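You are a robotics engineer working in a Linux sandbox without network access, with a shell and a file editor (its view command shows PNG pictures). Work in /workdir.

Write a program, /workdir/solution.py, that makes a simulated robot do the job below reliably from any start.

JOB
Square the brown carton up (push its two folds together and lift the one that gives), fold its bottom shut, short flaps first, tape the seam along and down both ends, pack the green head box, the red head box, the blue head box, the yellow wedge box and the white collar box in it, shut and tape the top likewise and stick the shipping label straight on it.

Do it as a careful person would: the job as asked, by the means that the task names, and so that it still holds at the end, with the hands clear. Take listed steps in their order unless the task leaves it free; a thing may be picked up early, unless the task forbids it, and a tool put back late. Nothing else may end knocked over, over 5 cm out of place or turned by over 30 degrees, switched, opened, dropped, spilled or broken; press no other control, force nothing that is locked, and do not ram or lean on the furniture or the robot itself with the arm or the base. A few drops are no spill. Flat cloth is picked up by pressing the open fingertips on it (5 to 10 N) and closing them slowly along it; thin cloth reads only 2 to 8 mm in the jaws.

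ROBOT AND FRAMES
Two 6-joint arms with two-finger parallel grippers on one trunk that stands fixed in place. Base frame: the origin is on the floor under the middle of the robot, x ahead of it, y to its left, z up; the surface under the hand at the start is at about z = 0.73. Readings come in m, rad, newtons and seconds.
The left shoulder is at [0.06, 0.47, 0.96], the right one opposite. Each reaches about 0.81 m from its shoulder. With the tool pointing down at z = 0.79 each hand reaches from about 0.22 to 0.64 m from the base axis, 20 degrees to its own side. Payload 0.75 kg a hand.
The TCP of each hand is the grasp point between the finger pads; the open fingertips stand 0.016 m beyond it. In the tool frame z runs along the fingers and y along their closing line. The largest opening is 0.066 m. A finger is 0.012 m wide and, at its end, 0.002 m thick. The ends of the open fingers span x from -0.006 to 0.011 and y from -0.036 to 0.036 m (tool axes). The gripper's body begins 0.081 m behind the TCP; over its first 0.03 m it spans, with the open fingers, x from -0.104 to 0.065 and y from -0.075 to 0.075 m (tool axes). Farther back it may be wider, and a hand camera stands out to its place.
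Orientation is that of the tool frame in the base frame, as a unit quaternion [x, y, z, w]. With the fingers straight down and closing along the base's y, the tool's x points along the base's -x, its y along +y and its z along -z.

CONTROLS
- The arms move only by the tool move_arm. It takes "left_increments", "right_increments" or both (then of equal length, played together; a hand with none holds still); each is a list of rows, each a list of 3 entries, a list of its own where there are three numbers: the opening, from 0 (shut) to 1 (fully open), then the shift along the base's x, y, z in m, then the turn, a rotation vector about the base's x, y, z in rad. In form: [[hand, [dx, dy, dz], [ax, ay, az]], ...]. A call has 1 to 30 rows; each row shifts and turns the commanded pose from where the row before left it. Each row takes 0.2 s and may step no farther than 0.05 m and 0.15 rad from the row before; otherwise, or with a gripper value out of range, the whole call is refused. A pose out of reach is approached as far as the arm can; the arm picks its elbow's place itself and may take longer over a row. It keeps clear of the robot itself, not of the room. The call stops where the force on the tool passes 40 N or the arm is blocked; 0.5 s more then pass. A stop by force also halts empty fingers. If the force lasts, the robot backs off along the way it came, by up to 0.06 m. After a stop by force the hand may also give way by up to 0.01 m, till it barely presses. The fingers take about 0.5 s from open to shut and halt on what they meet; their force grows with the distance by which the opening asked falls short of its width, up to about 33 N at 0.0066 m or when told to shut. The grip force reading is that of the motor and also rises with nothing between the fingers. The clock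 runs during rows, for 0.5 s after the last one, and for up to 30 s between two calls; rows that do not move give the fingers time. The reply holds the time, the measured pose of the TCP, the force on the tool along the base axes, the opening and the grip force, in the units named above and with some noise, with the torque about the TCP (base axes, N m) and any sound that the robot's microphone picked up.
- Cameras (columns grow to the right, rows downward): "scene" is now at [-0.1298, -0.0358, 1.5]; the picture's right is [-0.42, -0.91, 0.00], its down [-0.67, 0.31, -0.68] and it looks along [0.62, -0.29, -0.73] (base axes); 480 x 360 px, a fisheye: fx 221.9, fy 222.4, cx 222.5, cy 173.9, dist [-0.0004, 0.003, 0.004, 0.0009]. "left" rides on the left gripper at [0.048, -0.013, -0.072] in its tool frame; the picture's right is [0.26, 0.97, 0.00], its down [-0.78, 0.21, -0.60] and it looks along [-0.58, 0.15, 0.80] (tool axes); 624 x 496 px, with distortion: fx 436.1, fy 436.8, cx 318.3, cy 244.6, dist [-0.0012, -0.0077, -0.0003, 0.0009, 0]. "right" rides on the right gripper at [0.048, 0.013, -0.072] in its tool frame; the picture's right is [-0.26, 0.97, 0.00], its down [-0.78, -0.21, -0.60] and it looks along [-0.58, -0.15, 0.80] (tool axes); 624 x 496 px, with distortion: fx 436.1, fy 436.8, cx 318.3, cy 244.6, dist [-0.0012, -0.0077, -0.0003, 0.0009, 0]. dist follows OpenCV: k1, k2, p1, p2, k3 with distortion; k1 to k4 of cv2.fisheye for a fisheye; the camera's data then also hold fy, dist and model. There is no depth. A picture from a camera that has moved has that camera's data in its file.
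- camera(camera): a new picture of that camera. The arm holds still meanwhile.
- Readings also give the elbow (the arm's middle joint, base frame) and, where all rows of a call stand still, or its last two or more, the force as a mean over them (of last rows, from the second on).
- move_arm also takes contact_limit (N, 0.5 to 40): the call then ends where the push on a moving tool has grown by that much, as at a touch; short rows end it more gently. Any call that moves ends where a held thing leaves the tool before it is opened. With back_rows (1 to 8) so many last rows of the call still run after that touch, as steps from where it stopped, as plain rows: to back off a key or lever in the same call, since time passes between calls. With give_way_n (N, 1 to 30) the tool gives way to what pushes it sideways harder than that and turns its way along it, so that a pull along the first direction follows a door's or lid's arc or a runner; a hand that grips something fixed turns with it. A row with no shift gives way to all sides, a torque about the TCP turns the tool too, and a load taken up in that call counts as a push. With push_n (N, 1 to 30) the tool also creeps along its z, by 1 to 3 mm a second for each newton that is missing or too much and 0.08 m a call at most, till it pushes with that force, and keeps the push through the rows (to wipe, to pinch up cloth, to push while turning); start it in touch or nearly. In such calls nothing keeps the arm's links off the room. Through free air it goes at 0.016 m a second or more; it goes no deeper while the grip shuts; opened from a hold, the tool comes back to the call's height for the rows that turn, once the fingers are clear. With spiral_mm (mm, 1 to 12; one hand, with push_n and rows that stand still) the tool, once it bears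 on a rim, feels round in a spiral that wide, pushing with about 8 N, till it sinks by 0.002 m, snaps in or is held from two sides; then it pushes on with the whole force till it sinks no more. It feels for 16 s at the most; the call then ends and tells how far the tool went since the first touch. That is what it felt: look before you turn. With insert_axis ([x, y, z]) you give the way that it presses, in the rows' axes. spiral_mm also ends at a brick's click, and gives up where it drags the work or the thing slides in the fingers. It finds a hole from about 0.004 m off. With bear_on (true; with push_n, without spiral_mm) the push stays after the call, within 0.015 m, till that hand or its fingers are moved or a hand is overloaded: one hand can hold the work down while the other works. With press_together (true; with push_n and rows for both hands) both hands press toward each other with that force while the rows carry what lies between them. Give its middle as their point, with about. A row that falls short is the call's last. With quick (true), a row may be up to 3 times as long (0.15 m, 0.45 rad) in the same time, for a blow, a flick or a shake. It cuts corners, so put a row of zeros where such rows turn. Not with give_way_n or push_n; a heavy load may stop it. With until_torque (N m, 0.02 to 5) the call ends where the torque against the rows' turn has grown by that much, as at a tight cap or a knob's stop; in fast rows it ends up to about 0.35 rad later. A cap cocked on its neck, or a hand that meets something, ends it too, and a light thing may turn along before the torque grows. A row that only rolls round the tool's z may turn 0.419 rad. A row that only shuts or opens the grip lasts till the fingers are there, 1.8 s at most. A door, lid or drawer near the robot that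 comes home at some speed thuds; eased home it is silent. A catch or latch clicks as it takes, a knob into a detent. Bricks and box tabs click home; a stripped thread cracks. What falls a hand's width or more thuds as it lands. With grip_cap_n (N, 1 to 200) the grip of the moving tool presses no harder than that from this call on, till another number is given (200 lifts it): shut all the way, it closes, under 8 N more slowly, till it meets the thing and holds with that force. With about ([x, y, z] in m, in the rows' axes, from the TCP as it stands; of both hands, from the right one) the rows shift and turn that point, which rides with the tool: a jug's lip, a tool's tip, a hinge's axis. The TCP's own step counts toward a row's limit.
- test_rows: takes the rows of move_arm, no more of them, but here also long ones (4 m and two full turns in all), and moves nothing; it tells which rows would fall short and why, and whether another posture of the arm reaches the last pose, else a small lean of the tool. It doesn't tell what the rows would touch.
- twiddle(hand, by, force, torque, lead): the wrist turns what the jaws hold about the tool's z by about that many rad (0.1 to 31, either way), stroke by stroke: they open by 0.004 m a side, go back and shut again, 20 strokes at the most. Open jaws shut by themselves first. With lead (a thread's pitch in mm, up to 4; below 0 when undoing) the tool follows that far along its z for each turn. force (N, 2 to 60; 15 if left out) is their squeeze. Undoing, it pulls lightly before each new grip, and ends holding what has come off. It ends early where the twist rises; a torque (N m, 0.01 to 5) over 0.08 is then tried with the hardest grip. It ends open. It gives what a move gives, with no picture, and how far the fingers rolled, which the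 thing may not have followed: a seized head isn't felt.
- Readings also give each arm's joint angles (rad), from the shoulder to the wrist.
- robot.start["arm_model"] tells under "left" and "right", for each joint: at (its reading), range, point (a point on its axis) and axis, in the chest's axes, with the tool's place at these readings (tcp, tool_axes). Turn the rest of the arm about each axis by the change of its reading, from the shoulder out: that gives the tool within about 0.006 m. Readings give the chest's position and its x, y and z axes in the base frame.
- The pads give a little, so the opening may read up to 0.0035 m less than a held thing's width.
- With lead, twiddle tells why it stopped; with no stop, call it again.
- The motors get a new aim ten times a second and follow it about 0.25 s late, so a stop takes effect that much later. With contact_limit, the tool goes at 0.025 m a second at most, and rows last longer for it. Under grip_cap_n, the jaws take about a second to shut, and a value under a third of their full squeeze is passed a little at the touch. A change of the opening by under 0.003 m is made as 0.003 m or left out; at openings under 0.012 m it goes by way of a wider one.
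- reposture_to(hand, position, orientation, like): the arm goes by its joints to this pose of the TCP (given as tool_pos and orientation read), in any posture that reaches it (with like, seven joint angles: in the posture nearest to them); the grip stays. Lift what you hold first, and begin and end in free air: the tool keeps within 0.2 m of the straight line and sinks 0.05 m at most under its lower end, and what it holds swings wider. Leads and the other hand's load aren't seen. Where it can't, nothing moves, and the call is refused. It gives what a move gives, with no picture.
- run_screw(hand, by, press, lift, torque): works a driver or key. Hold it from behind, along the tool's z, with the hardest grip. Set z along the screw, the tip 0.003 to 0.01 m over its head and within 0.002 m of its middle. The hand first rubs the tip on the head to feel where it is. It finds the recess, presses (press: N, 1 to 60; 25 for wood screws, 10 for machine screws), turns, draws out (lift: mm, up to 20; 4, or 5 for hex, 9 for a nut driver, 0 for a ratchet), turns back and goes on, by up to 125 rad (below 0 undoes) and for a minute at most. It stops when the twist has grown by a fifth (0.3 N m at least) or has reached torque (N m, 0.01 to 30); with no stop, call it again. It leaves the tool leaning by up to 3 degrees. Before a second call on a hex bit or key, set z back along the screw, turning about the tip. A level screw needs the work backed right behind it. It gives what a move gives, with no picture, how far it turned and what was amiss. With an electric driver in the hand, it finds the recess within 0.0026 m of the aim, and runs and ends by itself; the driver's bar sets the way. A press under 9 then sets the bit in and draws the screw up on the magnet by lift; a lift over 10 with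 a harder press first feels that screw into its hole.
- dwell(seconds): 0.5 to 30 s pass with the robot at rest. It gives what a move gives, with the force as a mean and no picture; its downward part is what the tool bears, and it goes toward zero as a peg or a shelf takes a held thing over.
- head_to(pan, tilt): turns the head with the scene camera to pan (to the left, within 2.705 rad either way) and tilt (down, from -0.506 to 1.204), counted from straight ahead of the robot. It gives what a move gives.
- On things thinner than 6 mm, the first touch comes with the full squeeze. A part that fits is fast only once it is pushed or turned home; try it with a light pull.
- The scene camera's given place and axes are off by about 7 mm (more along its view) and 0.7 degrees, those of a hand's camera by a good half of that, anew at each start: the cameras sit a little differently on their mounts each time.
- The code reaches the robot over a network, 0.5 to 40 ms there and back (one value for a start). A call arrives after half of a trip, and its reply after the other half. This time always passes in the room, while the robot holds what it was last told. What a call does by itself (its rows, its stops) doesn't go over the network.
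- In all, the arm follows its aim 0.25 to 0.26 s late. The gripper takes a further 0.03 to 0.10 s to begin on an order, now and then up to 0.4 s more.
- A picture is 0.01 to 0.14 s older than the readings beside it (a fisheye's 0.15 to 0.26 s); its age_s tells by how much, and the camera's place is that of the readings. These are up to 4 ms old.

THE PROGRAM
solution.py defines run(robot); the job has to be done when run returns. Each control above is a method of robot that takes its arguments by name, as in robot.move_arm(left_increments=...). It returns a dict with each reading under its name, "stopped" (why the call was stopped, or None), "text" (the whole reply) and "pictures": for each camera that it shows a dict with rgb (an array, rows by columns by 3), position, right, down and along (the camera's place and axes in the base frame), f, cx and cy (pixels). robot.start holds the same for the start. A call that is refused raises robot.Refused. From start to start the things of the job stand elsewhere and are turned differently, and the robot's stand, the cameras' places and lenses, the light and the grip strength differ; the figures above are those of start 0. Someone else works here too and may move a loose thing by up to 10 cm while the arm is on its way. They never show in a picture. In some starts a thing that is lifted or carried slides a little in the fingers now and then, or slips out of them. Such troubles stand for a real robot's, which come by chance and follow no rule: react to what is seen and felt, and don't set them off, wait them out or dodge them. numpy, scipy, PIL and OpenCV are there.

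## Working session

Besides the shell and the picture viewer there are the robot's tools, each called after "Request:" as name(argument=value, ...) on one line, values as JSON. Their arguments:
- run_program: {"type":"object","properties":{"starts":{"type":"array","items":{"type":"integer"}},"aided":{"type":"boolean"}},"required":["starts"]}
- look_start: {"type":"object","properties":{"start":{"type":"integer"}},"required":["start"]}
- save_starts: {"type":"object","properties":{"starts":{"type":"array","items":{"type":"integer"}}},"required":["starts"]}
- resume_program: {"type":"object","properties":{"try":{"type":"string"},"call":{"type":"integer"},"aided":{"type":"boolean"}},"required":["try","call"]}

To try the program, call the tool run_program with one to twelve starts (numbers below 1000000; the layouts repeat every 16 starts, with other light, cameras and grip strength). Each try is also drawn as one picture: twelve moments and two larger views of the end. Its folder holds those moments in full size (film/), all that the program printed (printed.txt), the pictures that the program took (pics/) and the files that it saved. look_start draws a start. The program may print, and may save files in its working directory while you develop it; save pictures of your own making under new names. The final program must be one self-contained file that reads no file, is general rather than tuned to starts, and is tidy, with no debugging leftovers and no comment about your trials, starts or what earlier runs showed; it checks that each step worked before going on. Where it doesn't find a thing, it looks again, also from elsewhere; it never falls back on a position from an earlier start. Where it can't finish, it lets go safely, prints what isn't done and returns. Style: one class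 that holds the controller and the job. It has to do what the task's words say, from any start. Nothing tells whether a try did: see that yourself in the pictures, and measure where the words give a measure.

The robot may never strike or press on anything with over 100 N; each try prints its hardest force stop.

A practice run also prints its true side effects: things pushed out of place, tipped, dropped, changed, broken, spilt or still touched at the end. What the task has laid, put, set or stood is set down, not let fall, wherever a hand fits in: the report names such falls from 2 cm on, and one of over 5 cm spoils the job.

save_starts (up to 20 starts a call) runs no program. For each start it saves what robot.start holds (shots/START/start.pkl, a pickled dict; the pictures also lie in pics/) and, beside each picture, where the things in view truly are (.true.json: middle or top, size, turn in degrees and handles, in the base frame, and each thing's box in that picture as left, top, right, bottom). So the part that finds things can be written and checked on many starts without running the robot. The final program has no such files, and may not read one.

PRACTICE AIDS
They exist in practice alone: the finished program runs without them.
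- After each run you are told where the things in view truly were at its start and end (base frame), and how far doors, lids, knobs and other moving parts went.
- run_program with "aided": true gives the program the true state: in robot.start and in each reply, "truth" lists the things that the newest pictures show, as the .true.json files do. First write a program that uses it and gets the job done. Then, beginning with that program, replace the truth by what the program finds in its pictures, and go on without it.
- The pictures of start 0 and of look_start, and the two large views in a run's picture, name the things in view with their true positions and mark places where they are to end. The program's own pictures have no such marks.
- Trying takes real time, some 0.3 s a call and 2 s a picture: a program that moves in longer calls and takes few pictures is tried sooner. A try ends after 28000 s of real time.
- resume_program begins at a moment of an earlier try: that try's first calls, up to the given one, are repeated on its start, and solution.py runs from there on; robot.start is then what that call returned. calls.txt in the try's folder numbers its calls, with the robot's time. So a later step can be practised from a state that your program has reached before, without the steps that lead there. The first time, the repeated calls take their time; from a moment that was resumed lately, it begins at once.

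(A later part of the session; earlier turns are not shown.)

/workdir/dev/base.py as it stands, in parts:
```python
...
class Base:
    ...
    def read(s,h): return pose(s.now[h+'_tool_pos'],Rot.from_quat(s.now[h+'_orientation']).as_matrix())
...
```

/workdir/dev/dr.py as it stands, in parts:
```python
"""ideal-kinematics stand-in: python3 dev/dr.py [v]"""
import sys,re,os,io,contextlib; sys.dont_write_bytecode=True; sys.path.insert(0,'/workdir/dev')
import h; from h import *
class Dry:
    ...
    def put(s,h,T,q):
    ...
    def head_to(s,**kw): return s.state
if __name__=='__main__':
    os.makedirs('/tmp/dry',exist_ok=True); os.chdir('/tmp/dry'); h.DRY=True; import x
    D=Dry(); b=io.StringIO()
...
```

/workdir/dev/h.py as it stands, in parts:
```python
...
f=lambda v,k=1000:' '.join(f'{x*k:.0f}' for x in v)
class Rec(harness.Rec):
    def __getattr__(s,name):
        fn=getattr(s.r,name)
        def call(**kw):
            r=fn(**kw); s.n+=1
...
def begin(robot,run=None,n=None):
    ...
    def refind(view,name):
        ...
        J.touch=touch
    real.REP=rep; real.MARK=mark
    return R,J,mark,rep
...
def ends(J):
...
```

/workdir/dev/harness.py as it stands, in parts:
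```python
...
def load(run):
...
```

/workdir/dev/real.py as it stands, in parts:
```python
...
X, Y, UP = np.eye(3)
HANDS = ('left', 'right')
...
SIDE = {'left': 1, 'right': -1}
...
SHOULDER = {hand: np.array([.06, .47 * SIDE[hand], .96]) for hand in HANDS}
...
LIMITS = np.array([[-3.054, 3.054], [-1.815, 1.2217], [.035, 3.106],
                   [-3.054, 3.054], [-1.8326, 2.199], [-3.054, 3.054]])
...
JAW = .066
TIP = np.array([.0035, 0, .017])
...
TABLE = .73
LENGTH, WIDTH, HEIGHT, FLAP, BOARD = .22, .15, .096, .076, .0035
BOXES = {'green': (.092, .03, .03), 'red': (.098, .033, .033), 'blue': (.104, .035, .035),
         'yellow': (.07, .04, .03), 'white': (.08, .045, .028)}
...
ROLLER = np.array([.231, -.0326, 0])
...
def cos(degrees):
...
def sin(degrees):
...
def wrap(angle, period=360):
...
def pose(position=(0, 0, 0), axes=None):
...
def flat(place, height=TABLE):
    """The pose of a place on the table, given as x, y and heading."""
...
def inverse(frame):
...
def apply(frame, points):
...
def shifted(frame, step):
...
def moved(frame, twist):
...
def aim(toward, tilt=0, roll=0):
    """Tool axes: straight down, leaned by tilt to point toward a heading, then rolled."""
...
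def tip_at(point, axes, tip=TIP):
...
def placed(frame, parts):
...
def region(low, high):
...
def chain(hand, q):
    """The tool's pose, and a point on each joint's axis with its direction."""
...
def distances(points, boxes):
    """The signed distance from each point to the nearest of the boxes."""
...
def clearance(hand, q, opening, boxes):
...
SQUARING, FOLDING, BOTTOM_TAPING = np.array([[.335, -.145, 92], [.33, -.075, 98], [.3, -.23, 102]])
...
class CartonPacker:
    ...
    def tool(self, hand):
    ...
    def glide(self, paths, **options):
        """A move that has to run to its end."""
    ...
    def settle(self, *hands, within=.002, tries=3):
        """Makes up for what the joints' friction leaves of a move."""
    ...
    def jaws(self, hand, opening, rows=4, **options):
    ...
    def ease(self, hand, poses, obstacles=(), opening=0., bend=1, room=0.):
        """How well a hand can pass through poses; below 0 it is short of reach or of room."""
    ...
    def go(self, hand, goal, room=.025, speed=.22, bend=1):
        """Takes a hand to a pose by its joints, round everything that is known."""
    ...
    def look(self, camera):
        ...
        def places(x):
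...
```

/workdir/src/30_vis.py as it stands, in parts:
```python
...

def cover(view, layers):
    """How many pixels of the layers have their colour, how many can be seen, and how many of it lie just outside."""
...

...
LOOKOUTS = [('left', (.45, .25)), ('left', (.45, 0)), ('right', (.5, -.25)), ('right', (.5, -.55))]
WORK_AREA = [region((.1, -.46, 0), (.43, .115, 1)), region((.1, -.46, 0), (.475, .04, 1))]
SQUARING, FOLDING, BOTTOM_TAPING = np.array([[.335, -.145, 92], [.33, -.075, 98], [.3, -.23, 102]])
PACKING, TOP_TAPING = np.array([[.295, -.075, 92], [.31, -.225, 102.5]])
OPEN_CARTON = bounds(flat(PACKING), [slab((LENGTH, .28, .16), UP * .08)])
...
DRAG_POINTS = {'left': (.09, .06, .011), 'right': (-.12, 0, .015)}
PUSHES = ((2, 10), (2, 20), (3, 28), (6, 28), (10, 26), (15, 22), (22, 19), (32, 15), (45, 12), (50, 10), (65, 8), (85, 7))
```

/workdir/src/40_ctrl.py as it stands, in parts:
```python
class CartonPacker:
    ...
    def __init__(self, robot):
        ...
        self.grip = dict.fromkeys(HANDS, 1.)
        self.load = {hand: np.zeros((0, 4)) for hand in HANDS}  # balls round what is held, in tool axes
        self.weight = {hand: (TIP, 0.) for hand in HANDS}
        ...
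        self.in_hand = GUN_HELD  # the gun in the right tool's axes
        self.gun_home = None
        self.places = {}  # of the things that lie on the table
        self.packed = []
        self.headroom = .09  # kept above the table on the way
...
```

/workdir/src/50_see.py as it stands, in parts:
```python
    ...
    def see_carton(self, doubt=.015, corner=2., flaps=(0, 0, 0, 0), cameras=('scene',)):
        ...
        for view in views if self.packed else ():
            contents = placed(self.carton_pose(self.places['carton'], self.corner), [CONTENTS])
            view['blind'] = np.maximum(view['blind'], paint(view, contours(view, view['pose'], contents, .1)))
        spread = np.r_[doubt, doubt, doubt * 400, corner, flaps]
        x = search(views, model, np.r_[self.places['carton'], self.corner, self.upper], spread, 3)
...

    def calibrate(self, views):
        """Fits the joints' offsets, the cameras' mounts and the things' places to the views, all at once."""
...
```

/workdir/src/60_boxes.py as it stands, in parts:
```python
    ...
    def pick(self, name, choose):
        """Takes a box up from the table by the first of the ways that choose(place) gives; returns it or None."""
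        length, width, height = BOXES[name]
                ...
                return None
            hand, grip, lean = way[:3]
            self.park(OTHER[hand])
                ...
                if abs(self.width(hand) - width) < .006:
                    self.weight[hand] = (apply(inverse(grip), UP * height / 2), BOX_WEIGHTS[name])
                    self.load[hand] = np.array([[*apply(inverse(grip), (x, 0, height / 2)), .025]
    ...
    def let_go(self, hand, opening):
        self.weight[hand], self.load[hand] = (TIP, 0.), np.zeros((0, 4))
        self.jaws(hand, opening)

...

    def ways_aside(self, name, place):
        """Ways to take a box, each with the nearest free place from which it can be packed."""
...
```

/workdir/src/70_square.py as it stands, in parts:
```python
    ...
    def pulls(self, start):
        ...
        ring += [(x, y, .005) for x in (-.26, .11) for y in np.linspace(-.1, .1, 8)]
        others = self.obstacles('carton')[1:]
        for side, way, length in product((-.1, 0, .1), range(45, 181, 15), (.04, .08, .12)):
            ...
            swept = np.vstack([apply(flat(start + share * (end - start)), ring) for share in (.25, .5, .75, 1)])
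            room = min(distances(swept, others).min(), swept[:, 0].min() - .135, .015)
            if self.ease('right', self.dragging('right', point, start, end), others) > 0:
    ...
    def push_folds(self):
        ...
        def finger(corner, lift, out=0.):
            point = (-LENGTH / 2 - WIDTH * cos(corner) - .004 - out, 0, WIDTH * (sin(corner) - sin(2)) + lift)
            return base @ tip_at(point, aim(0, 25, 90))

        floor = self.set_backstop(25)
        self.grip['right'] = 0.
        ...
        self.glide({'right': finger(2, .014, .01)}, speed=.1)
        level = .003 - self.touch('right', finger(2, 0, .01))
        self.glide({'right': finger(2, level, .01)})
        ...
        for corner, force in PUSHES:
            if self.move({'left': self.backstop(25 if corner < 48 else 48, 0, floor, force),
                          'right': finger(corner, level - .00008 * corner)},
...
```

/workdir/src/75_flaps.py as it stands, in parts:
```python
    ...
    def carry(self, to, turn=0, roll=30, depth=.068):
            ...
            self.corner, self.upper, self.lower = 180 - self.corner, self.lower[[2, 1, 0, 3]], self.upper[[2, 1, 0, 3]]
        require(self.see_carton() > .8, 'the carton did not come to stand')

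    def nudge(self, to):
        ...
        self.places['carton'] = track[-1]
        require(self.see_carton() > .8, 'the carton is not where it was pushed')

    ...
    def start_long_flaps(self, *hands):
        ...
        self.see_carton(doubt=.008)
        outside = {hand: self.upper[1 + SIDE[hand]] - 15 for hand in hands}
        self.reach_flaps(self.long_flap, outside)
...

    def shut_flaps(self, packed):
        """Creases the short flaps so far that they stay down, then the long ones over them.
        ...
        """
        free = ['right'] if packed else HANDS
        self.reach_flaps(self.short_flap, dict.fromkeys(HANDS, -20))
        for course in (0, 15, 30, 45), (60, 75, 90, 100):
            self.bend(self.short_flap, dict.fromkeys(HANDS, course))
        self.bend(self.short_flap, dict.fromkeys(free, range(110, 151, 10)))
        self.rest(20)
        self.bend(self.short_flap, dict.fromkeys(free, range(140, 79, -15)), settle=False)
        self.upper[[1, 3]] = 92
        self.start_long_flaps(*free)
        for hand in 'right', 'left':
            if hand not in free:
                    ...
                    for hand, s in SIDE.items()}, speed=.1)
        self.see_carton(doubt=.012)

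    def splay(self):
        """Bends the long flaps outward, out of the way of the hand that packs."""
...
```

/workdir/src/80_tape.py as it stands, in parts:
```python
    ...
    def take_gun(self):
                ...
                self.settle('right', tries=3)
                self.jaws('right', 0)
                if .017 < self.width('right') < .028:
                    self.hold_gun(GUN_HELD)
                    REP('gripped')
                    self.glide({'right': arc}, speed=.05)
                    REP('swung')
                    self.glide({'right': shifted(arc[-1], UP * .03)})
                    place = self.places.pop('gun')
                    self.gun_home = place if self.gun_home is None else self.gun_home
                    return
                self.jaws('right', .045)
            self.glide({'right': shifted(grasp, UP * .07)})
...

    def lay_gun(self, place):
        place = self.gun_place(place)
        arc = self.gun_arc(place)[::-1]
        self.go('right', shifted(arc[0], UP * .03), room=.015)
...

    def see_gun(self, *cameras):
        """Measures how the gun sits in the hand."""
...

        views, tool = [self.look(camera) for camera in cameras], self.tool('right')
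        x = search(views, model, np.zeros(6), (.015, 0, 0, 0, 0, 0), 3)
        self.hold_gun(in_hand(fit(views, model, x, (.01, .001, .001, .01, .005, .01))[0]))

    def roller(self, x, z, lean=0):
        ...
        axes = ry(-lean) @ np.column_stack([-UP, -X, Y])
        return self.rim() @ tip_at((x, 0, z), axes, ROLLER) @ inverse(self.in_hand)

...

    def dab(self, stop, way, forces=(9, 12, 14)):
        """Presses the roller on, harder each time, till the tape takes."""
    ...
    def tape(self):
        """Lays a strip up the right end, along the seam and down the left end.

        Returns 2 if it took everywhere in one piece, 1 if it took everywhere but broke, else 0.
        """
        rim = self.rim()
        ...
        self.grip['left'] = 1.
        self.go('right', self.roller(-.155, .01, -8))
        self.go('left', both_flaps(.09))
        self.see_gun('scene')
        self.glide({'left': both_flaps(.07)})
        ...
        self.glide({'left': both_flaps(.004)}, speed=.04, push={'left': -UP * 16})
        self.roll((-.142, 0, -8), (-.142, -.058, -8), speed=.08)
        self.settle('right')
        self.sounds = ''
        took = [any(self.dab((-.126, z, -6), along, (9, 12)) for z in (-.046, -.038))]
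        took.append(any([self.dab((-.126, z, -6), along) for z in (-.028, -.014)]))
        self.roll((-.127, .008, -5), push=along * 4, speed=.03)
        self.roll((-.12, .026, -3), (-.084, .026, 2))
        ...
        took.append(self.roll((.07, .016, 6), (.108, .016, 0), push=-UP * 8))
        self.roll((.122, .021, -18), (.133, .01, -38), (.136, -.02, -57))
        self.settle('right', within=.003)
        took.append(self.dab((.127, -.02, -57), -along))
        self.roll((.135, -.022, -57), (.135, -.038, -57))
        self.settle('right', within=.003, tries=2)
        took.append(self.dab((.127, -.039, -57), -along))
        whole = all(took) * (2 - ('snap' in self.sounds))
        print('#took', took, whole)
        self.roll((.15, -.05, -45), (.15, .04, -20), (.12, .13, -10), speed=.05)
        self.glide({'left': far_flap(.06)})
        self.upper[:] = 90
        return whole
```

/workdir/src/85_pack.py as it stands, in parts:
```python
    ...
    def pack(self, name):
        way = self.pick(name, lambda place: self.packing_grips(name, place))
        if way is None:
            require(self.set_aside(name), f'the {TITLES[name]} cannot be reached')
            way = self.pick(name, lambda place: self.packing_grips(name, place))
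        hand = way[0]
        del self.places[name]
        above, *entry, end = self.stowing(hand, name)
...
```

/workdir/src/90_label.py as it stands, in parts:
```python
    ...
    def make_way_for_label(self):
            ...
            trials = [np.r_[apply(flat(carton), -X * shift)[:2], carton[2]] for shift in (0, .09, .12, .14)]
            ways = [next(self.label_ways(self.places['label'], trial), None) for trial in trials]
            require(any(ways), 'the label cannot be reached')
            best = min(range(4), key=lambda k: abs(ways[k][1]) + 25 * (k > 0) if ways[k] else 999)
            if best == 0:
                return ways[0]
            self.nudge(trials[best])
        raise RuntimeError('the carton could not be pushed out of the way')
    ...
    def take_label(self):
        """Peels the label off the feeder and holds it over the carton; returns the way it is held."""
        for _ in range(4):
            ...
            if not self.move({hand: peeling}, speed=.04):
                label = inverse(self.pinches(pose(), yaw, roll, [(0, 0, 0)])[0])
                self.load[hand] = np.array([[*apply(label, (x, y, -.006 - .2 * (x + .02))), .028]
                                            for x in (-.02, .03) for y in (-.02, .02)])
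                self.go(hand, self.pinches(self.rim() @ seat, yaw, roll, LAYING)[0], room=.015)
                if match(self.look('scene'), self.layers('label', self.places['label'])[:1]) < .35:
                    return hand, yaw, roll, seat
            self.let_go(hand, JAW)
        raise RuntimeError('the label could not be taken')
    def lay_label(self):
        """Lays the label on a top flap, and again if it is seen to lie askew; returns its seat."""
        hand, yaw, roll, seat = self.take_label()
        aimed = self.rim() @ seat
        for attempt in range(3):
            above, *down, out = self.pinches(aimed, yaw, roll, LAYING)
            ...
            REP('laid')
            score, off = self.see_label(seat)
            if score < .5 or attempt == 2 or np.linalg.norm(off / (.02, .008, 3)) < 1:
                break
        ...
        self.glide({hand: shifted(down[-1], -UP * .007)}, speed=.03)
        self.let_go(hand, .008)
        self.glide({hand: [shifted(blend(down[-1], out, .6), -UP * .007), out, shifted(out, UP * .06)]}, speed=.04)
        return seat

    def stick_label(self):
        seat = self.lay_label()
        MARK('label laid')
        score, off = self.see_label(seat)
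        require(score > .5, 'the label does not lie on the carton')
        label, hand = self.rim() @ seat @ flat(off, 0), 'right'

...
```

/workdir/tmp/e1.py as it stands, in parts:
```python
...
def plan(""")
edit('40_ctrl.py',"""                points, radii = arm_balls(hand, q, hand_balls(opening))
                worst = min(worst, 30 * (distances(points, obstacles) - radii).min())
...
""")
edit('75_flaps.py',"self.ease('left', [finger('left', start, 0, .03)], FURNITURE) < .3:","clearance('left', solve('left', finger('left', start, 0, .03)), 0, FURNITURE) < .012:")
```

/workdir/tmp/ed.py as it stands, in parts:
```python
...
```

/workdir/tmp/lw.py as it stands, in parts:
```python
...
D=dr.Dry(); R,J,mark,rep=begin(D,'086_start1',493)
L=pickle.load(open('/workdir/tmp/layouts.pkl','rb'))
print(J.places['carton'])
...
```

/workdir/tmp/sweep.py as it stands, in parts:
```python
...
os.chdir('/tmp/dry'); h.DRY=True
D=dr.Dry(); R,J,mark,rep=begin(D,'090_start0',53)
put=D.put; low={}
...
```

```bash
cd /workdir/tmp; python3 - <<'E'
from ed import edit
edit('30_vis.py',"WORK_AREA = [region((.1, -.46, 0), (.43, .115, 1)), region((.1, -.46, 0), (.475, .04, 1))]",
"WORK_AREA = [region((.1, -.46, 0), (x, y, 1)) for x, y in ((.335, .19), (.385, .15), (.43, .115), (.475, .04))]",
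"PUSHES = ((2, 10), (2, 20), (3, 28), (6, 28), (10, 26),","PUSHES = ((2, 10), (2, 22), (2.5, 33), (3.5, 33), (6, 32), (10, 27),")
edit('70_square.py',"others = self.obstacles('carton')[1:]","others = self.obstacles('carton')","distances(swept, others).min()","distances(swept, others[1:]).min()",
"aim(0, 25, 90))","aim(0, np.interp(corner, (10, 32), (17, 25)), 90))","floor = self.set_backstop(25)","floor = self.set_backstop(31)",
"self.backstop(25 if corner < 48 else 48, 0, floor, force)","self.backstop(31 if corner < 48 else 48, 0, floor, min(force, 28))",
"level = .003 - self.touch","level = .004 - self.touch")
s=open('../src/60_boxes.py').read()
a=s.index("    def ways_aside"); 
s=s[:a]+'''    def free_places(self, name, place):
        """The places where a box would be clear of everything, the nearest first."""
        length, width, _ = BOXES[name]
        spares = np.mgrid[.23:.6:.025, -.44:.49:.025, -180:180:30].reshape(3, -1).T
        along = np.column_stack([np.cos(np.radians(spares[:, 2])), np.sin(np.radians(spares[:, 2])), 0 * spares[:, 2]])
        spines = [spares * [1, 1, 0] + UP * (TABLE + .005) + along * (length - width) * k for k in (-.5, 0, .5)]
        spares = spares[np.all([(distances(points, self.obstacles(name)) > .055) & (distances(points, WORK_AREA) > .035)
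                                for points in spines], axis=0)]
        return spares[np.argsort(np.hypot(*(spares - place)[:, :2].T) + np.abs(wrap(spares[:, 2] - place[2])) / 3000)]

    def spare_place(self, name, spares, hand, grip):
        """The first of the places where a hand can set a box down so that it can be packed from there."""
        others = self.obstacles(name)
        for spare in spares[np.linalg.norm(spares[:, :2] - SHOULDER[hand][:2], axis=1) < .7]:
            if (self.ease(hand, self.approach(hand, spare, grip), others, BOXES[name][1] + .022) > .1
                    and self.packing_grips(name, spare, .1)):
                return spare
        return None

    def ways_aside(self, name, place):
        spares = self.free_places(name, place)
        shapes = product((20, 0, 30, 40, 50, -15, -30), (0, -10, 10, -20, 20), (0, -.018), [.026])
        ways = self.grips(name, place, self.obstacles(name, 'carton'), shapes)[:20]
        return (way for way in ways if self.spare_place(name, spares, *way[:2]) is not None)

    def review(self):
        """Looks whether the boxes still lie where they did."""
        view = self.look('scene')
        for name in BOXES:
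            if name in self.places:
                self.refind(view, name)

    def set_aside(self, name):
        """Moves a box to a better place; tells whether there was a way to."""
        way = self.pick(name, lambda place: self.ways_aside(name, place))
        if way is None:
            return False
        hand, grip, _ = way
        place = self.places.pop(name)
        self.review()
        spare = self.spare_place(name, self.free_places(name, place), hand, grip)
        spare = place if spare is None else spare
        down = flat(spare) @ grip
        self.go(hand, shifted(down, UP * .055), room=.012)
        self.glide({hand: shifted(down, UP * .012)}, speed=.1)
        self.settle(hand, within=.004, tries=1)
        self.glide({hand: shifted(down, -UP * .002)}, speed=.04)
        self.let_go(hand, BOXES[name][1] + .024)
        self.places[name] = spare
        self.glide({hand: shifted(down, UP * .06)})
        return True

    def free_up(self, name):
        """Moves a box to a better place, or else the nearest box that can be moved."""
        lying = [other for other in BOXES if other in self.places]
        lying.sort(key=lambda other: np.linalg.norm((self.places[other] - self.places[name])[:2]))
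        return any(self.set_aside(other) for other in lying[:3])

    def clear_work_area(self):
        for _ in range(4):
            for name in sorted(BOXES, key=lambda name: -self.places[name][1]):
                if self.in_the_way(name):
                    self.free_up(name)
            self.park()
            self.review()
            if not any(map(self.in_the_way, BOXES)):
                return
        raise RuntimeError('the work area could not be cleared')
'''
open('../src/60_boxes.py','w').write(s)
edit('60_boxes.py',"hand, grip, lean = way[:3]","hand, grip, lean = way")
edit('85_pack.py','''        way = self.pick(name, lambda place: self.packing_grips(name, place))
        if way is None:
            require(self.set_aside(name), f'the {TITLES[name]} cannot be reached')
            way = self.pick(name, lambda place: self.packing_grips(name, place))
        hand = way[0]
''','''        for attempt in range(4):
            way = self.pick(name, lambda place: self.packing_grips(name, place))
            if way:
                break
            require(attempt < 3 and self.free_up(name), f'the {TITLES[name]} cannot be reached')
        hand = way[0]
''')
E
cd ..; ./mk.sh; cat > tmp/clr.py <<'E'
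import sys; sys.dont_write_bytecode=True; sys.path.insert(0,'/workdir/dev')
from h import *
import dr,h,io,contextlib
os.chdir('/tmp/dry'); h.DRY=True
L=pickle.load(open('/workdir/tmp/layouts.pkl','rb'))
for s in map(int,sys.argv[1:]):
    D=dr.Dry(); R,J,mark,rep=begin(D,'090_start0',29); J.places={k:v.copy() for k,v in L[s].items()}; t0=time.time(); log=[]
    sa=J.set_aside
    def set_aside(n):
        ok=sa(n); log.append(f'{n}({f(J.places[n][:2],100)})' if ok else n+'X'); return ok
    J.set_aside=set_aside; J.see_packed=lambda *a:True
    try:
        with contextlib.redirect_stdout(io.StringIO()):
            J.clear_work_area(); log.append('|'); J.lay_out_carton(); log.append('|')
            J.places['carton']=PACKING.copy(); J.lying=False; J.corner=90; J.lower[:]=90; J.upper[:]=(-34,0,-34,0); J.places['gun']=GUN_REST; J.park()
            for n in BOXES: J.pack(n)
    except Exception as e: log.append(repr(e)[:150])
    print(s,*log,round(time.time()-t0),flush=True)
E
(python3 tmp/clr.py 0 1 2 3 4 5 6 7 > tmp/c1.txt &) ; python3 tmp/clr.py 8 9 10 11 12 13 14 15 > tmp/c2.txt; sleep 15; cat tmp/c1.txt tmp/c2.txt
```

```text
0 red(28 24) | | yellow(53 9) 2
1 red(38 24) yellow(46 16) | | green(58 14) 3
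2 yellow(31 24) red(28 31) white(48 11) green(53 18) | | 3
3 red(28 24) blue(43 18) green(28 31) | | 3
4 red(56 18) blue(28 24) yellow(56 -39) | | 3
5 yellow(38 21) white(28 24) red(58 26) | | 2
6 blue(38 24) yellow(53 9) green(58 18) red(56 -44) | | 3
7 yellow(38 21) white(48 11) | | blue(33 34) 2
8 red(46 29) blue(53 6) green(26 26) | | 3
9 red(26 26) yellow(48 18) | | 3
10 green(40 18) red(26 26) blue(50 26) | | 3
11 green(28 26) yellow(58 16) | | white(48 11) 3
12 yellow(28 24) red(40 18) green(28 34) | | 3
13 green(28 24) | | yellow(58 14) 2
14 blue(28 24) red(48 11) green(43 21) | | yellow(53 -24) white(53 -24) 4
15 red(26 26) yellow(46 16) green(56 21) | | white(53 -19) 3
```

```bash
cd /workdir/tmp; python3 - <<'E'
from ed import edit
edit('80_tape.py',"""                self.jaws('right', 0)
                if .017""","""                self.jaws('right', 0, rows=6, grip_cap_n=16)
                if .017""",
"""                    REP('swung')
""","""                    self.jaws('right', 0, grip_cap_n=200)
                    REP('swung')
""","self.jaws('right', .045)","self.jaws('right', .045, grip_cap_n=200)",
"def see_gun(self, *cameras):","def see_gun(self):",
"""        views, tool = [self.look(camera) for camera in cameras], self.tool('right')
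        x = search(views, model, np.zeros(6), (.015, 0, 0, 0, 0, 0), 3)
        self.hold_gun(in_hand(fit(views, model, x, (.01, .001, .001, .01, .005, .01))[0]))
""","""        views, tool = [self.look('scene'), self.look('left')], self.tool('right')
        for view in views:
            hide(view, self.layers('carton', self.places['carton'])[0][1])
        x = search(views, model, np.zeros(6), (.015, 0, 0, 0, .12, .09), 3)
        self.hold_gun(in_hand(fit(views, model, x, (.01, .002, .003, .01, .06, .05))[0]))
""","tip_at((x, 0, z), axes, ROLLER)","tip_at((x, -.004, z), axes, ROLLER)",
"self.roller(-.155, .01, -8))","self.roller(-.155, .045, -8))","self.see_gun('scene')","self.see_gun()",
"""        self.roll((-.142, 0, -8), (-.142, -.058, -8), speed=.08)""","""        self.roll((-.146, .02, -8), (-.144, -.045, -8), speed=.08)""",
"""        took = [any(self.dab((-.126, z, -6), along, (9, 12)) for z in (-.046, -.038))]
        took.append(any([self.dab((-.126, z, -6), along) for z in (-.028, -.014)]))
""","""        took = [any(self.dab((-.126, z, -6), along) for z in (-.039, -.033))]
        took.append(any([self.dab((-.126, z, -6), along) for z in (-.022, -.008)]))
""","forces=(9, 12, 14)","forces=(9, 12, 13)",
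"""        self.roll((.122, .021, -18), (.133, .01, -38), (.136, -.02, -57))
        self.settle('right', within=.003)
        took.append(self.dab((.127, -.02, -57), -along))
        self.roll((.135, -.022, -57), (.135, -.038, -57))
        self.settle('right', within=.003, tries=2)
        took.append(self.dab((.127, -.039, -57), -along))
""","""        self.roll((.122, .021, -18), (.133, .01, -38), (.136, -.006, -57))
        down = []
        for z in -.006, -.017, -.029:
            self.roll((.135, z, -57))
            self.settle('right', within=.003, tries=2)
            down.append(self.dab((.127, z, -57), -along, (8, 11)))
            self.roll((.135, z, -57))
        took.append(sum(down) > 1)
""","print('#took', took, whole)","print('#took', took, down, whole)","self.roll((.15, -.05, -45),","self.roll((.15, -.042, -45),")
edit('30_vis.py','''def cover(view, layers):''','''def hide(view, parts):
    """Has the pixels that show these parts ignored."""
    view['blind'] = np.maximum(view['blind'], paint(view, contours(view, view['pose'], parts, .06)))


def cover(view, layers):''')
edit('50_see.py',"""            contents = placed(self.carton_pose(self.places['carton'], self.corner), [CONTENTS])
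            view['blind'] = np.maximum(view['blind'], paint(view, contours(view, view['pose'], contents, .1)))
""","""            hide(view, placed(self.carton_pose(self.places['carton'], self.corner), [CONTENTS]))
""")
E
cd ..; ./mk.sh; cat > tmp/reach.py <<'E'
import sys; sys.dont_write_bytecode=True; sys.path.insert(0,'/workdir/dev')
from h import *
import dr,h,io,contextlib
os.chdir('/tmp/dry'); h.DRY=True
for place in ((.3,-.23,102),(.3,-.245,102),(.29,-.24,104),(.3,-.26,102),(.285,-.25,100)):
  for sh in (0,-.02):
    D=dr.Dry(); R,J,mark,rep=begin(D,'090_start0',165); J.places['carton']=np.array(place); J.hold_gun(GUN_HELD@pose(X*-sh))
    far={h:0 for h in HANDS}; mg={h:9 for h in HANDS}; cl={h:9 for h in HANDS}
    def p2(hand,T,q):
        dr.Dry.put(D,hand,T,q)
        if 'go' in [f.name for f in traceback.extract_stack()]: return
        far[hand]=max(far[hand],np.linalg.norm(chain(hand,q)[1][4]-SHOULDER[hand])); mg[hand]=min(mg[hand],np.min(q-LIMITS[:,0]),np.min(LIMITS[:,1]-q)); cl[hand]=min(cl[hand],clearance(hand,q,0,FURNITURE))
    D.put=p2
    try:
        with contextlib.redirect_stdout(io.StringIO()): J.tape()
        e=''
    except BaseException as x: e=repr(x)[:80]
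    print(place,sh,'far',f(far.values()),'lim',f(mg.values(),57.3),'clear',f(cl.values()),e)
E
python3 tmp/reach.py
```

```text
(0.3, -0.23, 102) 0 far 587 591 lim 13 18 clear 88 45 
(0.3, -0.23, 102) -0.02 far 583 598 lim 13 17 clear 88 45 AssertionError(('DRY out of reach', 'tape:1626/roll:1581', 'right', 29, array([0
(0.3, -0.245, 102) 0 far 598 577 lim 9 16 clear 87 45 
(0.3, -0.245, 102) -0.02 far 598 594 lim 9 16 clear 87 43 
(0.29, -0.24, 104) 0 far 580 574 lim 15 15 clear 78 36 
(0.29, -0.24, 104) -0.02 far 580 591 lim 15 15 clear 78 33 
(0.3, -0.26, 102) 0 far 591 315 lim 15 8 clear 87 188 AssertionError(('DRY out of reach', 'tape:1622', 'left', 8, array([ 0.338, -0.15
(0.3, -0.26, 102) -0.02 far 591 333 lim 15 8 clear 87 207 AssertionError(('DRY out of reach', 'tape:1622', 'left', 8, array([ 0.338, -0.15
(0.285, -0.25, 100) 0 far 597 579 lim 7 17 clear 82 44 AssertionError(('DRY out of reach', 'tape:1637', 'left', 4, array([ 0.328, -0.14
(0.285, -0.25, 100) -0.02 far 597 596 lim 7 14 clear 82 42 AssertionError(('DRY out of reach', 'tape:1637', 'left', 4, array([ 0.328, -0.14
```

```bash
cd /workdir; cat > tmp/reach.py <<'E'
import sys; sys.dont_write_bytecode=True; sys.path.insert(0,'/workdir/dev')
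from h import *
import dr,h,io,contextlib
os.chdir('/tmp/dry'); h.DRY=True
def trial(place,top):
    out=[]
    for what in ('tape','move'):
        D=dr.Dry(); R,J,mark,rep=begin(D,'090_start0',165 if what=='tape' else 146); J.places={'carton':np.array(place)}
        if top: J.lower[:]=90
        far={h:0 for h in HANDS}; mg={h:9 for h in HANDS}; cl={h:9 for h in HANDS}
        def p2(hand,T,q):
            dr.Dry.put(D,hand,T,q)
            if 'go' in [f.name for f in traceback.extract_stack()]: return
            far[hand]=max(far[hand],np.linalg.norm(chain(hand,q)[1][4]-SHOULDER[hand])); mg[hand]=min(mg[hand],np.min(q-LIMITS[:,0]),np.min(LIMITS[:,1]-q)); cl[hand]=min(cl[hand],clearance(hand,q,0,FURNITURE))
        D.put=p2
        try:
            with contextlib.redirect_stdout(io.StringIO()):
                if what=='tape': J.hold_gun(GUN_HELD@pose(X*.008)); J.tape()
                elif top: J.places['carton']=PACKING.copy(); J.nudge(np.array(place)); print(J.places['carton'])
                else: J.places['carton']=FOLDING.copy(); J.carry(np.array(place)); J.upper[:]=90; J.park(); J.carry(PACKING,-180,195)
            e=''
        except BaseException as x: e=repr(x)[:70]
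        out.append(f"{what} far {f(far.values())} lim {f(mg.values(),57.3)} clear {f(cl.values())} {e}")
    print(place,*out,J.places['carton'] if top else '')
for p in ((.3,-.23,102),(.29,-.24,104),(.285,-.24,104),(.29,-.24,107),(.28,-.243,106),(.295,-.24,106)): trial(p,0)
for p in ((.31,-.225,102.5),(.3,-.225,102),(.305,-.235,103),(.3,-.235,101)): trial(p,1)
E
python3 tmp/reach.py
```

```text
(0.3, -0.23, 102) tape far 587 597 lim 13 16 clear 88 45  move far 445 352 lim 20 13 clear 20 56  
(0.29, -0.24, 104) tape far 580 581 lim 15 15 clear 78 35  move far 445 357 lim 20 13 clear 6 56  
(0.285, -0.24, 104) tape far 578 581 lim 16 16 clear 75 32  move far 443 352 lim 19 13 clear 3 56  
(0.29, -0.24, 107) tape far 0 0 lim 516 516 clear 9000 9000 RuntimeError('the right hand cannot reach [ 0.35 -0.39  1.14]') move far 441 371 lim 13 13 clear -5 56  
(0.28, -0.243, 106) tape far 569 571 lim 18 9 clear 70 21  move far 442 358 lim 14 13 clear -11 56  
(0.295, -0.24, 106) tape far 575 573 lim 16 8 clear 77 33  move far 445 371 lim 17 13 clear 5 56  
(0.31, -0.225, 102.5) tape far 577 589 lim 6 11 clear 40 48  move far 458 0 lim 11 516 clear 16 9000  [  0.31   -0.225 102.5  ]
(0.3, -0.225, 102) tape far 573 591 lim 8 11 clear 34 45  move far 456 0 lim 11 516 clear 12 9000  [  0.303  -0.225 102.   ]
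(0.305, -0.235, 103) tape far 580 578 lim 6 15 clear 34 44  move far 465 0 lim 10 516 clear 10 9000  [  0.305  -0.235 103.   ]
(0.3, -0.235, 101) tape far 585 585 lim 4 13 clear 34 48  move far 466 0 lim 13 516 clear 14 9000  [  0.302  -0.235 101.   ]
```

```bash
cd /workdir/tmp; python3 - <<'E'
from ed import edit
edit('30_vis.py',"[.3, -.23, 102]","[.297, -.237, 103.5]","[.31, -.225, 102.5]","[.308, -.23, 103]")
edit('40_ctrl.py',"        self.load = {hand","        self.held = dict.fromkeys(HANDS)  # a thing's name and how it is gripped\n        self.load = {hand")
edit('60_boxes.py',"""                    self.weight[hand] = (apply(inverse(grip), UP""","""                    self.held[hand] = name, grip, self.places.pop(name)
                    self.weight[hand] = (apply(inverse(grip), UP""",
"        self.weight[hand], self.load[hand] = (TIP, 0.), np.zeros((0, 4))\n","        self.held[hand], self.weight[hand], self.load[hand] = None, (TIP, 0.), np.zeros((0, 4))\n",
'''    def set_aside(self, name):
        """Moves a box to a better place; tells whether there was a way to."""
        way = self.pick(name, lambda place: self.ways_aside(name, place))
        if way is None:
            return False
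        hand, grip, _ = way
        place = self.places.pop(name)
''','''    def set_down(self, hand):
        """Sets the box in a hand on a free place, or else back where it came from."""
        name, grip, place = self.held[hand]
''','''        self.glide({hand: shifted(down, UP * .06)})
        return True
''','''        self.glide({hand: shifted(down, UP * .06)})

    def set_aside(self, name):
        """Moves a box to a better place; tells whether there was a way to."""
        hand = self.pick(name, lambda place: self.ways_aside(name, place))
        if hand:
            self.set_down(hand)
        return bool(hand)
''',"gives; returns it or None.","gives; returns the hand or None.","                    return way\n","                    return hand\n")
edit('85_pack.py',"""            way = self.pick(name, lambda place: self.packing_grips(name, place))
            if way:""","""            hand = self.pick(name, lambda place: self.packing_grips(name, place))
            if hand:""","        hand = way[0]\n        del self.places[name]\n","")
edit('80_tape.py',"""                    self.hold_gun(GUN_HELD)
                    REP""","""                    self.held['right'] = 'gun', self.places.pop('gun')
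                    self.gun_home = self.held['right'][1] if self.gun_home is None else self.gun_home
                    self.hold_gun(GUN_HELD)
                    REP""","""                    place = self.places.pop('gun')
                    self.gun_home = place if self.gun_home is None else self.gun_home
""","",'''    def lay_gun(self, place):
        place = self.gun_place(place)
''','''    def lay_gun(self):
        """Lays the gun back where it was found; while the carton is yet to be turned over, out of its way."""
        place = self.gun_place(self.gun_home if self.packed else GUN_REST)
''',"""        self.roll((-.146, .02, -8)""","""        require(self.miss('left')[2] > -.016, 'the flaps cannot be pressed shut')
        self.roll((-.146, .02, -8)""")
edit('90_label.py',"""                label = inverse(self.pinches""","""                self.held[hand] = 'label', yaw, roll, seat
                label = inverse(self.pinches""","""                self.go(hand, self.pinches(self.rim() @ seat, yaw, roll, LAYING)[0], room=.015)
                if match(self.look('scene'), self.layers('label', self.places['label'])[:1]) < .35:
                    return hand, yaw, roll, seat
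""","""                self.go(hand, self.pinches(self.rim() @ seat, yaw, roll, LAYING)[0], room=.015)
                if match(self.look('scene'), self.layers('label', self.places['label'])[:1]) < .35:
                    return hand
""","returns the way it is held.","returns the hand.",
"""        hand, yaw, roll, seat = self.take_label()
        aimed = self.rim() @ seat
""","""        hand = next((hand for hand in HANDS if self.held[hand]), None) or self.take_label()
        _, yaw, roll, seat = self.held[hand]
        aimed = self.rim() @ seat
""","""        self.let_go(hand, .008)
""","""        self.let_go(hand, .008)
        self.seat = seat
""","        return seat\n","","; returns its seat","",
"""        seat = self.lay_label()
        MARK('label laid')
        score, off = self.see_label(seat)
""","""        if self.seat is None:
            self.lay_label()
        MARK('label laid')
        score, off = self.see_label(self.seat)
""","label, hand = self.rim() @ seat @","label, hand = self.rim() @ self.seat @","""        score, off = self.see_label(seat)
        require(score > .5 and""","""        score, off = self.see_label(self.seat)
        require(score > .5 and""",
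"""            ways = [next(self.label_ways(self.places['label'], trial), None) for trial in trials]
""","""            ends = [apply(flat(trial), [(-LENGTH / 2, y, .03) for y in np.linspace(-WIDTH / 2, WIDTH / 2, 5)]) for trial in trials]
            ways = [next(self.label_ways(self.places['label'], trial), None)
                    if trial is trials[0] or distances(end, self.obstacles('carton')).min() > .015 else None
                    for trial, end in zip(trials, ends)]
""")
edit('40_ctrl.py',"        self.gun_home = None\n","        self.gun_home = None\n        self.seat = None  # of the label on the carton, once it lies there\n")
edit('50_see.py','''    def calibrate(self, views):''','''    def check_carton(self, failure):
        """Measures the carton where it should be, and if it is not there, all round."""
        if self.see_carton() < .8:
            self.park()
            require(self.see_carton(doubt=.06, corner=8) > .75 or self.see_carton() > .75, failure)

    def calibrate(self, views):''')
edit('75_flaps.py',"require(self.see_carton() > .8, 'the carton did not come to stand')","self.check_carton('the carton did not come to stand')",
"require(self.see_carton() > .8, 'the carton is not where it was pushed')","self.check_carton('the carton is not where it was pushed')",
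"""        free = ['right'] if packed else HANDS
        self.reach_flaps(self.short_flap, dict.fromkeys(HANDS, -20))
        for course in (0, 15, 30, 45), (60, 75, 90, 100):
            self.bend(self.short_flap, dict.fromkeys(HANDS, course))
        self.bend(self.short_flap, dict.fromkeys(free, range(110, 151, 10)))
        self.rest(20)
        self.bend(self.short_flap, dict.fromkeys(free, range(140, 79, -15)), settle=False)
        self.upper[[1, 3]] = 92
        self.start_long_flaps(*free)
""","""        free = HANDS
        if self.upper[0] < 30:
            free = ['right'] if self.packed else HANDS
            self.reach_flaps(self.short_flap, dict.fromkeys(HANDS, -20))
            for course in (0, 15, 30, 45), (60, 75, 90, 100):
                self.bend(self.short_flap, dict.fromkeys(HANDS, course))
            self.bend(self.short_flap, dict.fromkeys(free, range(110, 151, 10)))
            self.rest(20)
            self.bend(self.short_flap, dict.fromkeys(free, range(140, 79, -15)), settle=False)
            self.upper[[1, 3]] = 92
        self.start_long_flaps(*free)
""","def shut_flaps(self, packed):","def shut_flaps(self):","outside = {hand: self.upper[1 + SIDE[hand]] - 15 for hand in hands}","outside = {hand: min(self.upper[1 + SIDE[hand]] - 15, 20) for hand in hands}",
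"""        self.see_carton(doubt=.012)

    def splay""","""        self.check_carton('the flaps do not stay folded')

    def splay""")
open('../src/95_job.py','w').write('''
    # The job. After a mishap each step can be taken up again.

    def seal(self):
        """Tapes the seam, and once more if the strip did not take everywhere."""
        self.take_gun()
        MARK('gun')
        taken = self.tape() or self.tape()
        self.park('left')
        self.lay_gun()
        require(taken, 'the tape did not take')

    def stand_on_top(self):
        if self.lying:
            self.carry(FOLDING, 90, 30, HEIGHT / 2)

    def tape_bottom(self):
        if np.linalg.norm((self.places['carton'] - BOTTOM_TAPING) / (.014, .01, 3)) > 1:
            self.carry(BOTTOM_TAPING)
        MARK('at taping')
        self.seal()

    def stand_upright(self):
        self.check_carton('the carton is not where it was taped')
        if self.lower[0] < 45:
            self.carry(PACKING, -180, 195)
        MARK('flipped')
        self.splay()

    def shut_top(self):
        self.park()
        self.check_carton('the carton is not where it was packed')
        self.shut_flaps()

    def tape_top(self):
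        for _ in range(2):
            if self.places['carton'][1] > TOP_TAPING[1] + .008:
                self.nudge(TOP_TAPING)
        MARK('nudged')
        self.seal()
        self.check_carton('the carton is not where it was taped')

    def get_clear(self):
        """Draws the hands back, lays down the gun or the box that they still hold and parks them."""
        for hand in HANDS:
            if self.held[hand] and self.held[hand][0] != 'label' and self.width(hand) < .012:
                self.let_go(hand, JAW)
            if not self.held[hand]:
                self.contact[hand] = TIP
            self.trim[hand], tool = np.zeros(6), self.tool(hand)
            self.move({hand: shifted(tool, UP * .07 - tool[:3, 2] * [.04, .04, 0])}, speed=.08, grip_cap_n=200)
        for hand in HANDS:
            name = self.held[hand] and self.held[hand][0]
            if name == 'gun':
                self.lay_gun()
            elif name in BOXES:
                self.set_down(hand)
            if name != 'label':
                self.park(hand)

    def take_stock(self):
        """Finds again what was dropped or may have been pushed."""
        if self.mats:
            self.see_carton(doubt=.03, corner=40 if self.lying else 4)
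            for name in TITLES:
                if name not in self.places and name not in self.packed:
                    self.seek(name)

    def attempt(self, title, step):
        """Tries a step up to three times; tells whether it was done."""
        for attempt in range(3):
            try:
                if attempt:
                    self.get_clear()
                    self.take_stock()
                step()
                return True
            except (RuntimeError, self.robot.Refused) as trouble:
                print(f'Trouble with {title}: {trouble}')
                TRACE(trouble)
        return False

    def work(self, first=0):
        steps = [('finding the things', self.survey), ('clearing the work area', self.clear_work_area),
                 ('squaring the carton', self.square), ('standing it on its top', self.stand_on_top),
                 ('folding the bottom shut', self.shut_flaps), ('taping the bottom', self.tape_bottom),
                 ('standing the carton upright', self.stand_upright),
                 *[('packing the ' + TITLES[name], partial(self.pack, name)) for name in BOXES],
                 ('folding the top shut', self.shut_top), ('taping the top', self.tape_top),
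                 ('sticking the label on', self.stick_label)]
        for index, (title, step) in list(enumerate(steps))[first:]:
            if not self.attempt(title, step):
                self.attempt('getting the hands clear', self.get_clear)
                print('Not done:', ', '.join(title for title, _ in steps[index:]))
                return
            MARK(f'step {index} {title}')
        print('The carton is packed, taped and labelled.')


def run(robot):
    CartonPacker(robot).work()
''')
edit('80_tape.py','''        """Lays a strip up the right end, along the seam and down the left end.

        Returns 2 if it took everywhere in one piece, 1 if it took everywhere but broke, else 0.
        """''','''        """Lays a strip up the right end, along the seam and down the left end; tells whether it took everywhere."""''',
"""        whole = all(took) * (2 - ('snap' in self.sounds))
        print('#took', took, down, whole)
""","""        print('#took', took, down, 'snap' in self.sounds)
""","        return whole\n","        return all(took)\n")
E
cd ..; python3 - <<'E'
s=open('dev/h.py').read()
s=s.replace("real.REP=rep; real.MARK=mark","real.REP=rep; real.MARK=mark; real.TRACE=lambda e:print('   at',R.n,[f'{f.name}:{f.lineno}' for f in traceback.extract_tb(e.__traceback__)][1:])")
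s=s.replace("class Rec(harness.Rec):\n    def __getattr__(s,name):\n","class Rec(harness.Rec):\n    def __getattr__(s,name):\n        if name=='Refused': return s.r.Refused\n")
open('dev/h.py','w').write(s)
E
grep -n "class Rec" -A14 dev/harness.py; ./mk.sh; cat > dev/x.py <<'E'
from h import *
def run(robot):
    if 'Dry' in str(robot):
        R,J,mark,rep=begin(robot,'090_start0',53); J.see_packed=lambda *a:True; J.see_label=lambda s:(1,np.zeros(3)); real.match=lambda *a:0
        J.places['carton']=SQUARING.copy(); J.push_folds(); J.overbend(); J.corner=90; J.work(3); return
    R,J,mark,rep=begin(robot); J.work(); ends(J); J.park(); R.head_to(pan=2.5,tilt=-.4)
E
python3 dev/dr.py v | grep -E '^(==|Trouble|Not|The|   at|dry|tight|DRY)' | cut -c1-200
```

```text
3:class Rec:
4-    """wraps the robot: logs every call with the job's state, for study and for resuming"""
5-    def __init__(s,robot,n0=0):
6-        s.r=robot; s.start=robot.start; s.Refused=robot.Refused; s.n=n0; s.job=None; s.truth=robot.start.get('truth'); s.f=open('log.pkl','wb'); s.t0=time.time()
7-    def __getattr__(s,name):
8-        fn=getattr(s.r,name)
9-        def call(**kw):
10-            r=fn(**kw); s.n+=1
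11-            if 'truth' in r: s.truth=r['truth']
12-            pickle.dump((s.n,name,kw,r),s.f); s.f.flush()
13-            if r.get('stopped'): print(f'   [{s.n}] stopped:',r['stopped'])
14-            for l in r['text'].split('\n'):
15-                if ('sound' in l or 'short' in l or 'heard' in l or 'note' in l) and name!='test_rows': print(f'   [{s.n}]',l.replace('out of reach, approached as far as the arm can','SHORT').replace('(1 is at the shoulder)','')[:160])
16-            return r
17-        return call
dry ok 642.8000000000005
== step 3 standing it on its top @102 t=72 real=2
== step 4 folding the bottom shut @124 t=135 real=3
== at taping @133 t=150 real=3
== gun @140 t=164 real=3
== step 5 taping the bottom @177 t=245 real=5
== flipped @185 t=270 real=5
== step 6 standing the carton upright @196 t=307 real=7
== step 7 packing the green box @206 t=326 real=7
== step 8 packing the red box @216 t=343 real=8
== step 9 packing the blue box @226 t=364 real=8
== step 10 packing the yellow box @236 t=382 real=8
== step 11 packing the white box @246 t=402 real=9
== step 12 folding the top shut @272 t=475 real=10
== nudged @276 t=489 real=10
== gun @283 t=500 real=10
== step 13 taping the top @316 t=578 real=12
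== label laid @329 t=615 real=13
== step 14 sticking the label on @340 t=643 real=13
The carton is packed, taped and labelled.
tight work:1915/attempt:1899/tape_bottom:1842/carry:1370/go:821 left 0.05 [ 51.   9. 111.  15.   9. -25.]
tight work:1915/attempt:1899/tape_bottom:1844/seal:1831/tape:1616/go:821 left 0.05 [65. 33. 75. 11. -9. 16.]
```

Request:
run_program(starts=[2,4,5,8,15,19,22,23,25,26,30,45], aided=true)

```text
start 2: the program ran to its end; ended at 713 s after 533 calls; force stops 18, the hardest at 42 N; side effects: none; picture: runs/091_start2/film.png
truly, at the start (base frame, m): green head box middle [0.277, -0.02, 0.745], turned -10.0 degrees; brown carton inside top [0.318, -0.19, 0.808], turned -106.0 degrees; red head box middle [0.249, 0.096, 0.746], turned 74.0 degrees; blue head box middle [0.425, 0.232, 0.747], turned 42.0 degrees; yellow wedge box middle [0.349, 0.128, 0.745], turned 24.0 degrees; white collar box middle [0.393, 0.036, 0.744], turned -47.0 degrees; shipping label middle [0.579, -0.057, 0.805], turned -120.0 degrees; brown carton left wall middle [0.368, -0.167, 0.738], turned to 2.0 degrees (shut 90.0, open 0.0); brown carton left top flap middle [0.448, -0.19, 0.738], turned to 0.0 degrees (shut 90.0, open 0.0); brown carton left bottom flap middle [0.289, -0.145, 0.738], turned to 0.0 degrees (shut 90.0, open 0.0); brown carton front top flap middle [0.442, -0.224, 0.732], turned to 0.0 degrees (shut 90.0, open 0.0); brown carton front bottom flap middle [0.276, -0.178, 0.732], turned to 0.0 degrees (shut 90.0, open 0.0); brown carton back wall middle [0.318, -0.345, 0.741], turned to 178.0 degrees (shut 90.0, open 0.0); brown carton back top flap middle [0.401, -0.369, 0.741], turned to 0.0 degrees (shut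 90.0, open 0.0); brown carton back bottom flap middle [0.235, -0.322, 0.741], turned to 0.0 degrees (shut 90.0, open 0.0); label feeder middle [0.601, -0.071, 0.767], turned -120.0 degrees
truly, at the end (base frame, m): brown carton middle [0.336, -0.134, 0.732], turned -86.0 degrees; green head box middle [0.49, 0.094, 0.773], turned -61.0 degrees; brown carton inside top [0.294, -0.137, 0.808], turned -86.0 degrees; red head box middle [0.283, 0.304, 0.746], turned 29.0 degrees; blue head box middle [0.425, 0.232, 0.747], turned 42.0 degrees; yellow wedge box middle [0.308, 0.23, 0.745], turned 29.0 degrees; white collar box middle [0.484, 0.101, 0.744], turned -61.0 degrees; shipping label middle [0.579, -0.057, 0.805], turned -120.0 degrees; red tape gun middle [0.42, -0.61, 0.759], turned 22.0 degrees
truly, parts that move: brown carton left wall turns from 90 (shut) to 0 (open) degrees: 2 at the start, 2 to 3.2 on the way, 2 at the end; brown carton left top flap turns from 90 (shut) to 0 (open) degrees: 0 at the start, -0.1 to 0.4 on the way, -0 at the end; brown carton left bottom flap turns from 90 (shut) to 0 (open) degrees: 0 at the start, 0 to 0.4 on the way, 0.3 at the end; brown carton front top flap turns from 90 (shut) to 0 (open) degrees: 0 at the start, 0 to 0.3 on the way, 0.2 at the end; brown carton front bottom flap turns from 90 (shut) to 0 (open) degrees: 0 at the start, 0 to 0.1 on the way, 0.1 at the end; brown carton back wall turns from 90 (shut) to 0 (open) degrees: 178 at the start, 176.8 to 178 on the way, 178 at the end; brown carton back top flap turns from 90 (shut) to 0 (open) degrees: 0 at the start, -0.9 to 0.6 on the way, 0.3 at the end; brown carton back bottom flap turns from 90 (shut) to 0 (open) degrees: 0 at the start, 0 to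 0.3 on the way, 0.2 at the end
ng the carton, standing it on its top, folding the bottom shut, taping the bottom, standing the carton upright, packing the green box, packing the red box, packing the blue box, packing the yellow box, packing the white box, folding the top shut, taping the top, sticking the label on
FAILED RuntimeError('the left hand cannot reach [0.36 0.01 0.8 ]') ['run:6', 'ends:87', 'go:807', 'require:573']
                                                                                                                                                                                                                                                                                                                                                                                                                                                                                                                                                                                                                                                                                                                                                                                                                                                                                                                                                                                                                                                                                                                                                                                                                                                                                                                                                                                                                                                                                                                                                                                                                                                                                                                                                                                                                                                                                                                                                                                                                                                  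                                                                                                                                  .

start 4: the program ran to its end; ended at 894 s after 500 calls; force stops 1, the hardest at 40 N; side effects: none; picture: runs/091_start4/film.png
truly, at the start (base frame, m): brown carton middle [0.398, -0.289, 0.732], turned -117.0 degrees; green head box middle [0.53, 0.081, 0.745], turned -59.0 degrees; brown carton inside top [0.361, -0.27, 0.808], turned -117.0 degrees; red head box middle [0.414, 0.121, 0.746], turned -84.0 degrees; blue head box middle [0.274, -0.026, 0.747], turned 46.0 degrees; yellow wedge box middle [0.453, -0.068, 0.745], turned 75.0 degrees; white collar box middle [0.43, 0.236, 0.744], turned 114.0 degrees; shipping label middle [0.58, -0.177, 0.805], turned -99.0 degrees; brown carton left wall middle [0.414, -0.258, 0.738], turned to 2.0 degrees (shut 90.0, open 0.0); brown carton left bottom flap middle [0.341, -0.22, 0.738], turned to 0.0 degrees (shut 90.0, open 0.0); brown carton front bottom flap middle [0.321, -0.25, 0.732], turned to 0.0 degrees (shut 90.0, open 0.0); brown carton left top flap middle [0.487, -0.295, 0.738], turned to 0.0 degrees (shut 90.0, open 0.0); brown carton front top flap middle [0.475, -0.328, 0.732], turned to 0.0 degrees (shut 90.0, open 0.0); brown carton back wall middle [0.33, -0.422, 0.741], turned to 178.0 degrees (shut 90.0, open 0.0); brown carton back bottom flap middle [0.253, -0.383, 0.741], turned to 0.0 degrees (shut 90.0, open 0.0); brown carton back top flap middle [0.407, -0.462, 0.741], turned to 0.0 degrees (shut 90.0, open 0.0)
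truly, at the end (base frame, m): brown carton middle [0.353, -0.084, 0.78], turned -89.0 degrees; shipping label middle [0.58, -0.177, 0.805], turned -99.0 degrees; red tape gun middle [0.445, -0.635, 0.759], turned 2.0 degrees
truly, parts that move: brown carton left wall turns from 90 (shut) to 0 (open) degrees: 2 at the start, 2 to 135.1 on the way, 91.6 at the end; brown carton left bottom flap turns from 90 (shut) to 0 (open) degrees: 0 at the start, 0 to 159 on the way, 89.7 at the end; brown carton front bottom flap turns from 90 (shut) to 0 (open) degrees: 0 at the start, -4.2 to 90.5 on the way, 90 at the end; brown carton left top flap turns from 90 (shut) to 0 (open) degrees: 0 at the start, -3 to 97.3 on the way, 88.4 at the end; brown carton front top flap turns from 90 (shut) to 0 (open) degrees: 0 at the start, -58.4 to 90.5 on the way, 53.2 at the end; brown carton back wall turns from 90 (shut) to 0 (open) degrees: 178 at the start, 45 to 178 on the way, 88.4 at the end; brown carton back bottom flap turns from 90 (shut) to 0 (open) degrees: 0 at the start, 0 to 90.6 on the way, 90 at the end; brown carton back top flap turns from 90 (shut) to 0 (open) degrees: 0 at the start, -61.7 to 90.3 on the way, 52.3 at the end
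top: the right hand cannot reach [0.27 0.06 0.8 ]
   at 484 ['tape_top:1861', 'nudge:1403', 'go:807', 'require:573']
489 see 0.88 true(353 -7 780 h0 c90 t0) t[? ? ? ?] err(-83 -74 0 h90) est c92 [53 92 53 92]
Trouble with taping the top: the right hand cannot reach [0.27 0.06 0.8 ]
   at 489 ['tape_top:1861', 'nudge:1403', 'go:807', 'require:573']
Not done: taping the top, sticking the label on
                                                                                                                                                                                                                                                                                                                                                                                                                                                                                                                                                                                                                                                                                                                                                                                                                                                                                                                                                                                                                                                                                                                                                                                                                                                                                                                                                                                                                                                                                                                                                                                                                                                                                                                                                                                                                                                                                                                                                                                                                                                                                  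                                                                                                  .

start 5: the program ran to its end; ended at 789 s after 476 calls; force stops 6, the hardest at 45 N; side effects: none; picture: runs/091_start5/film.png
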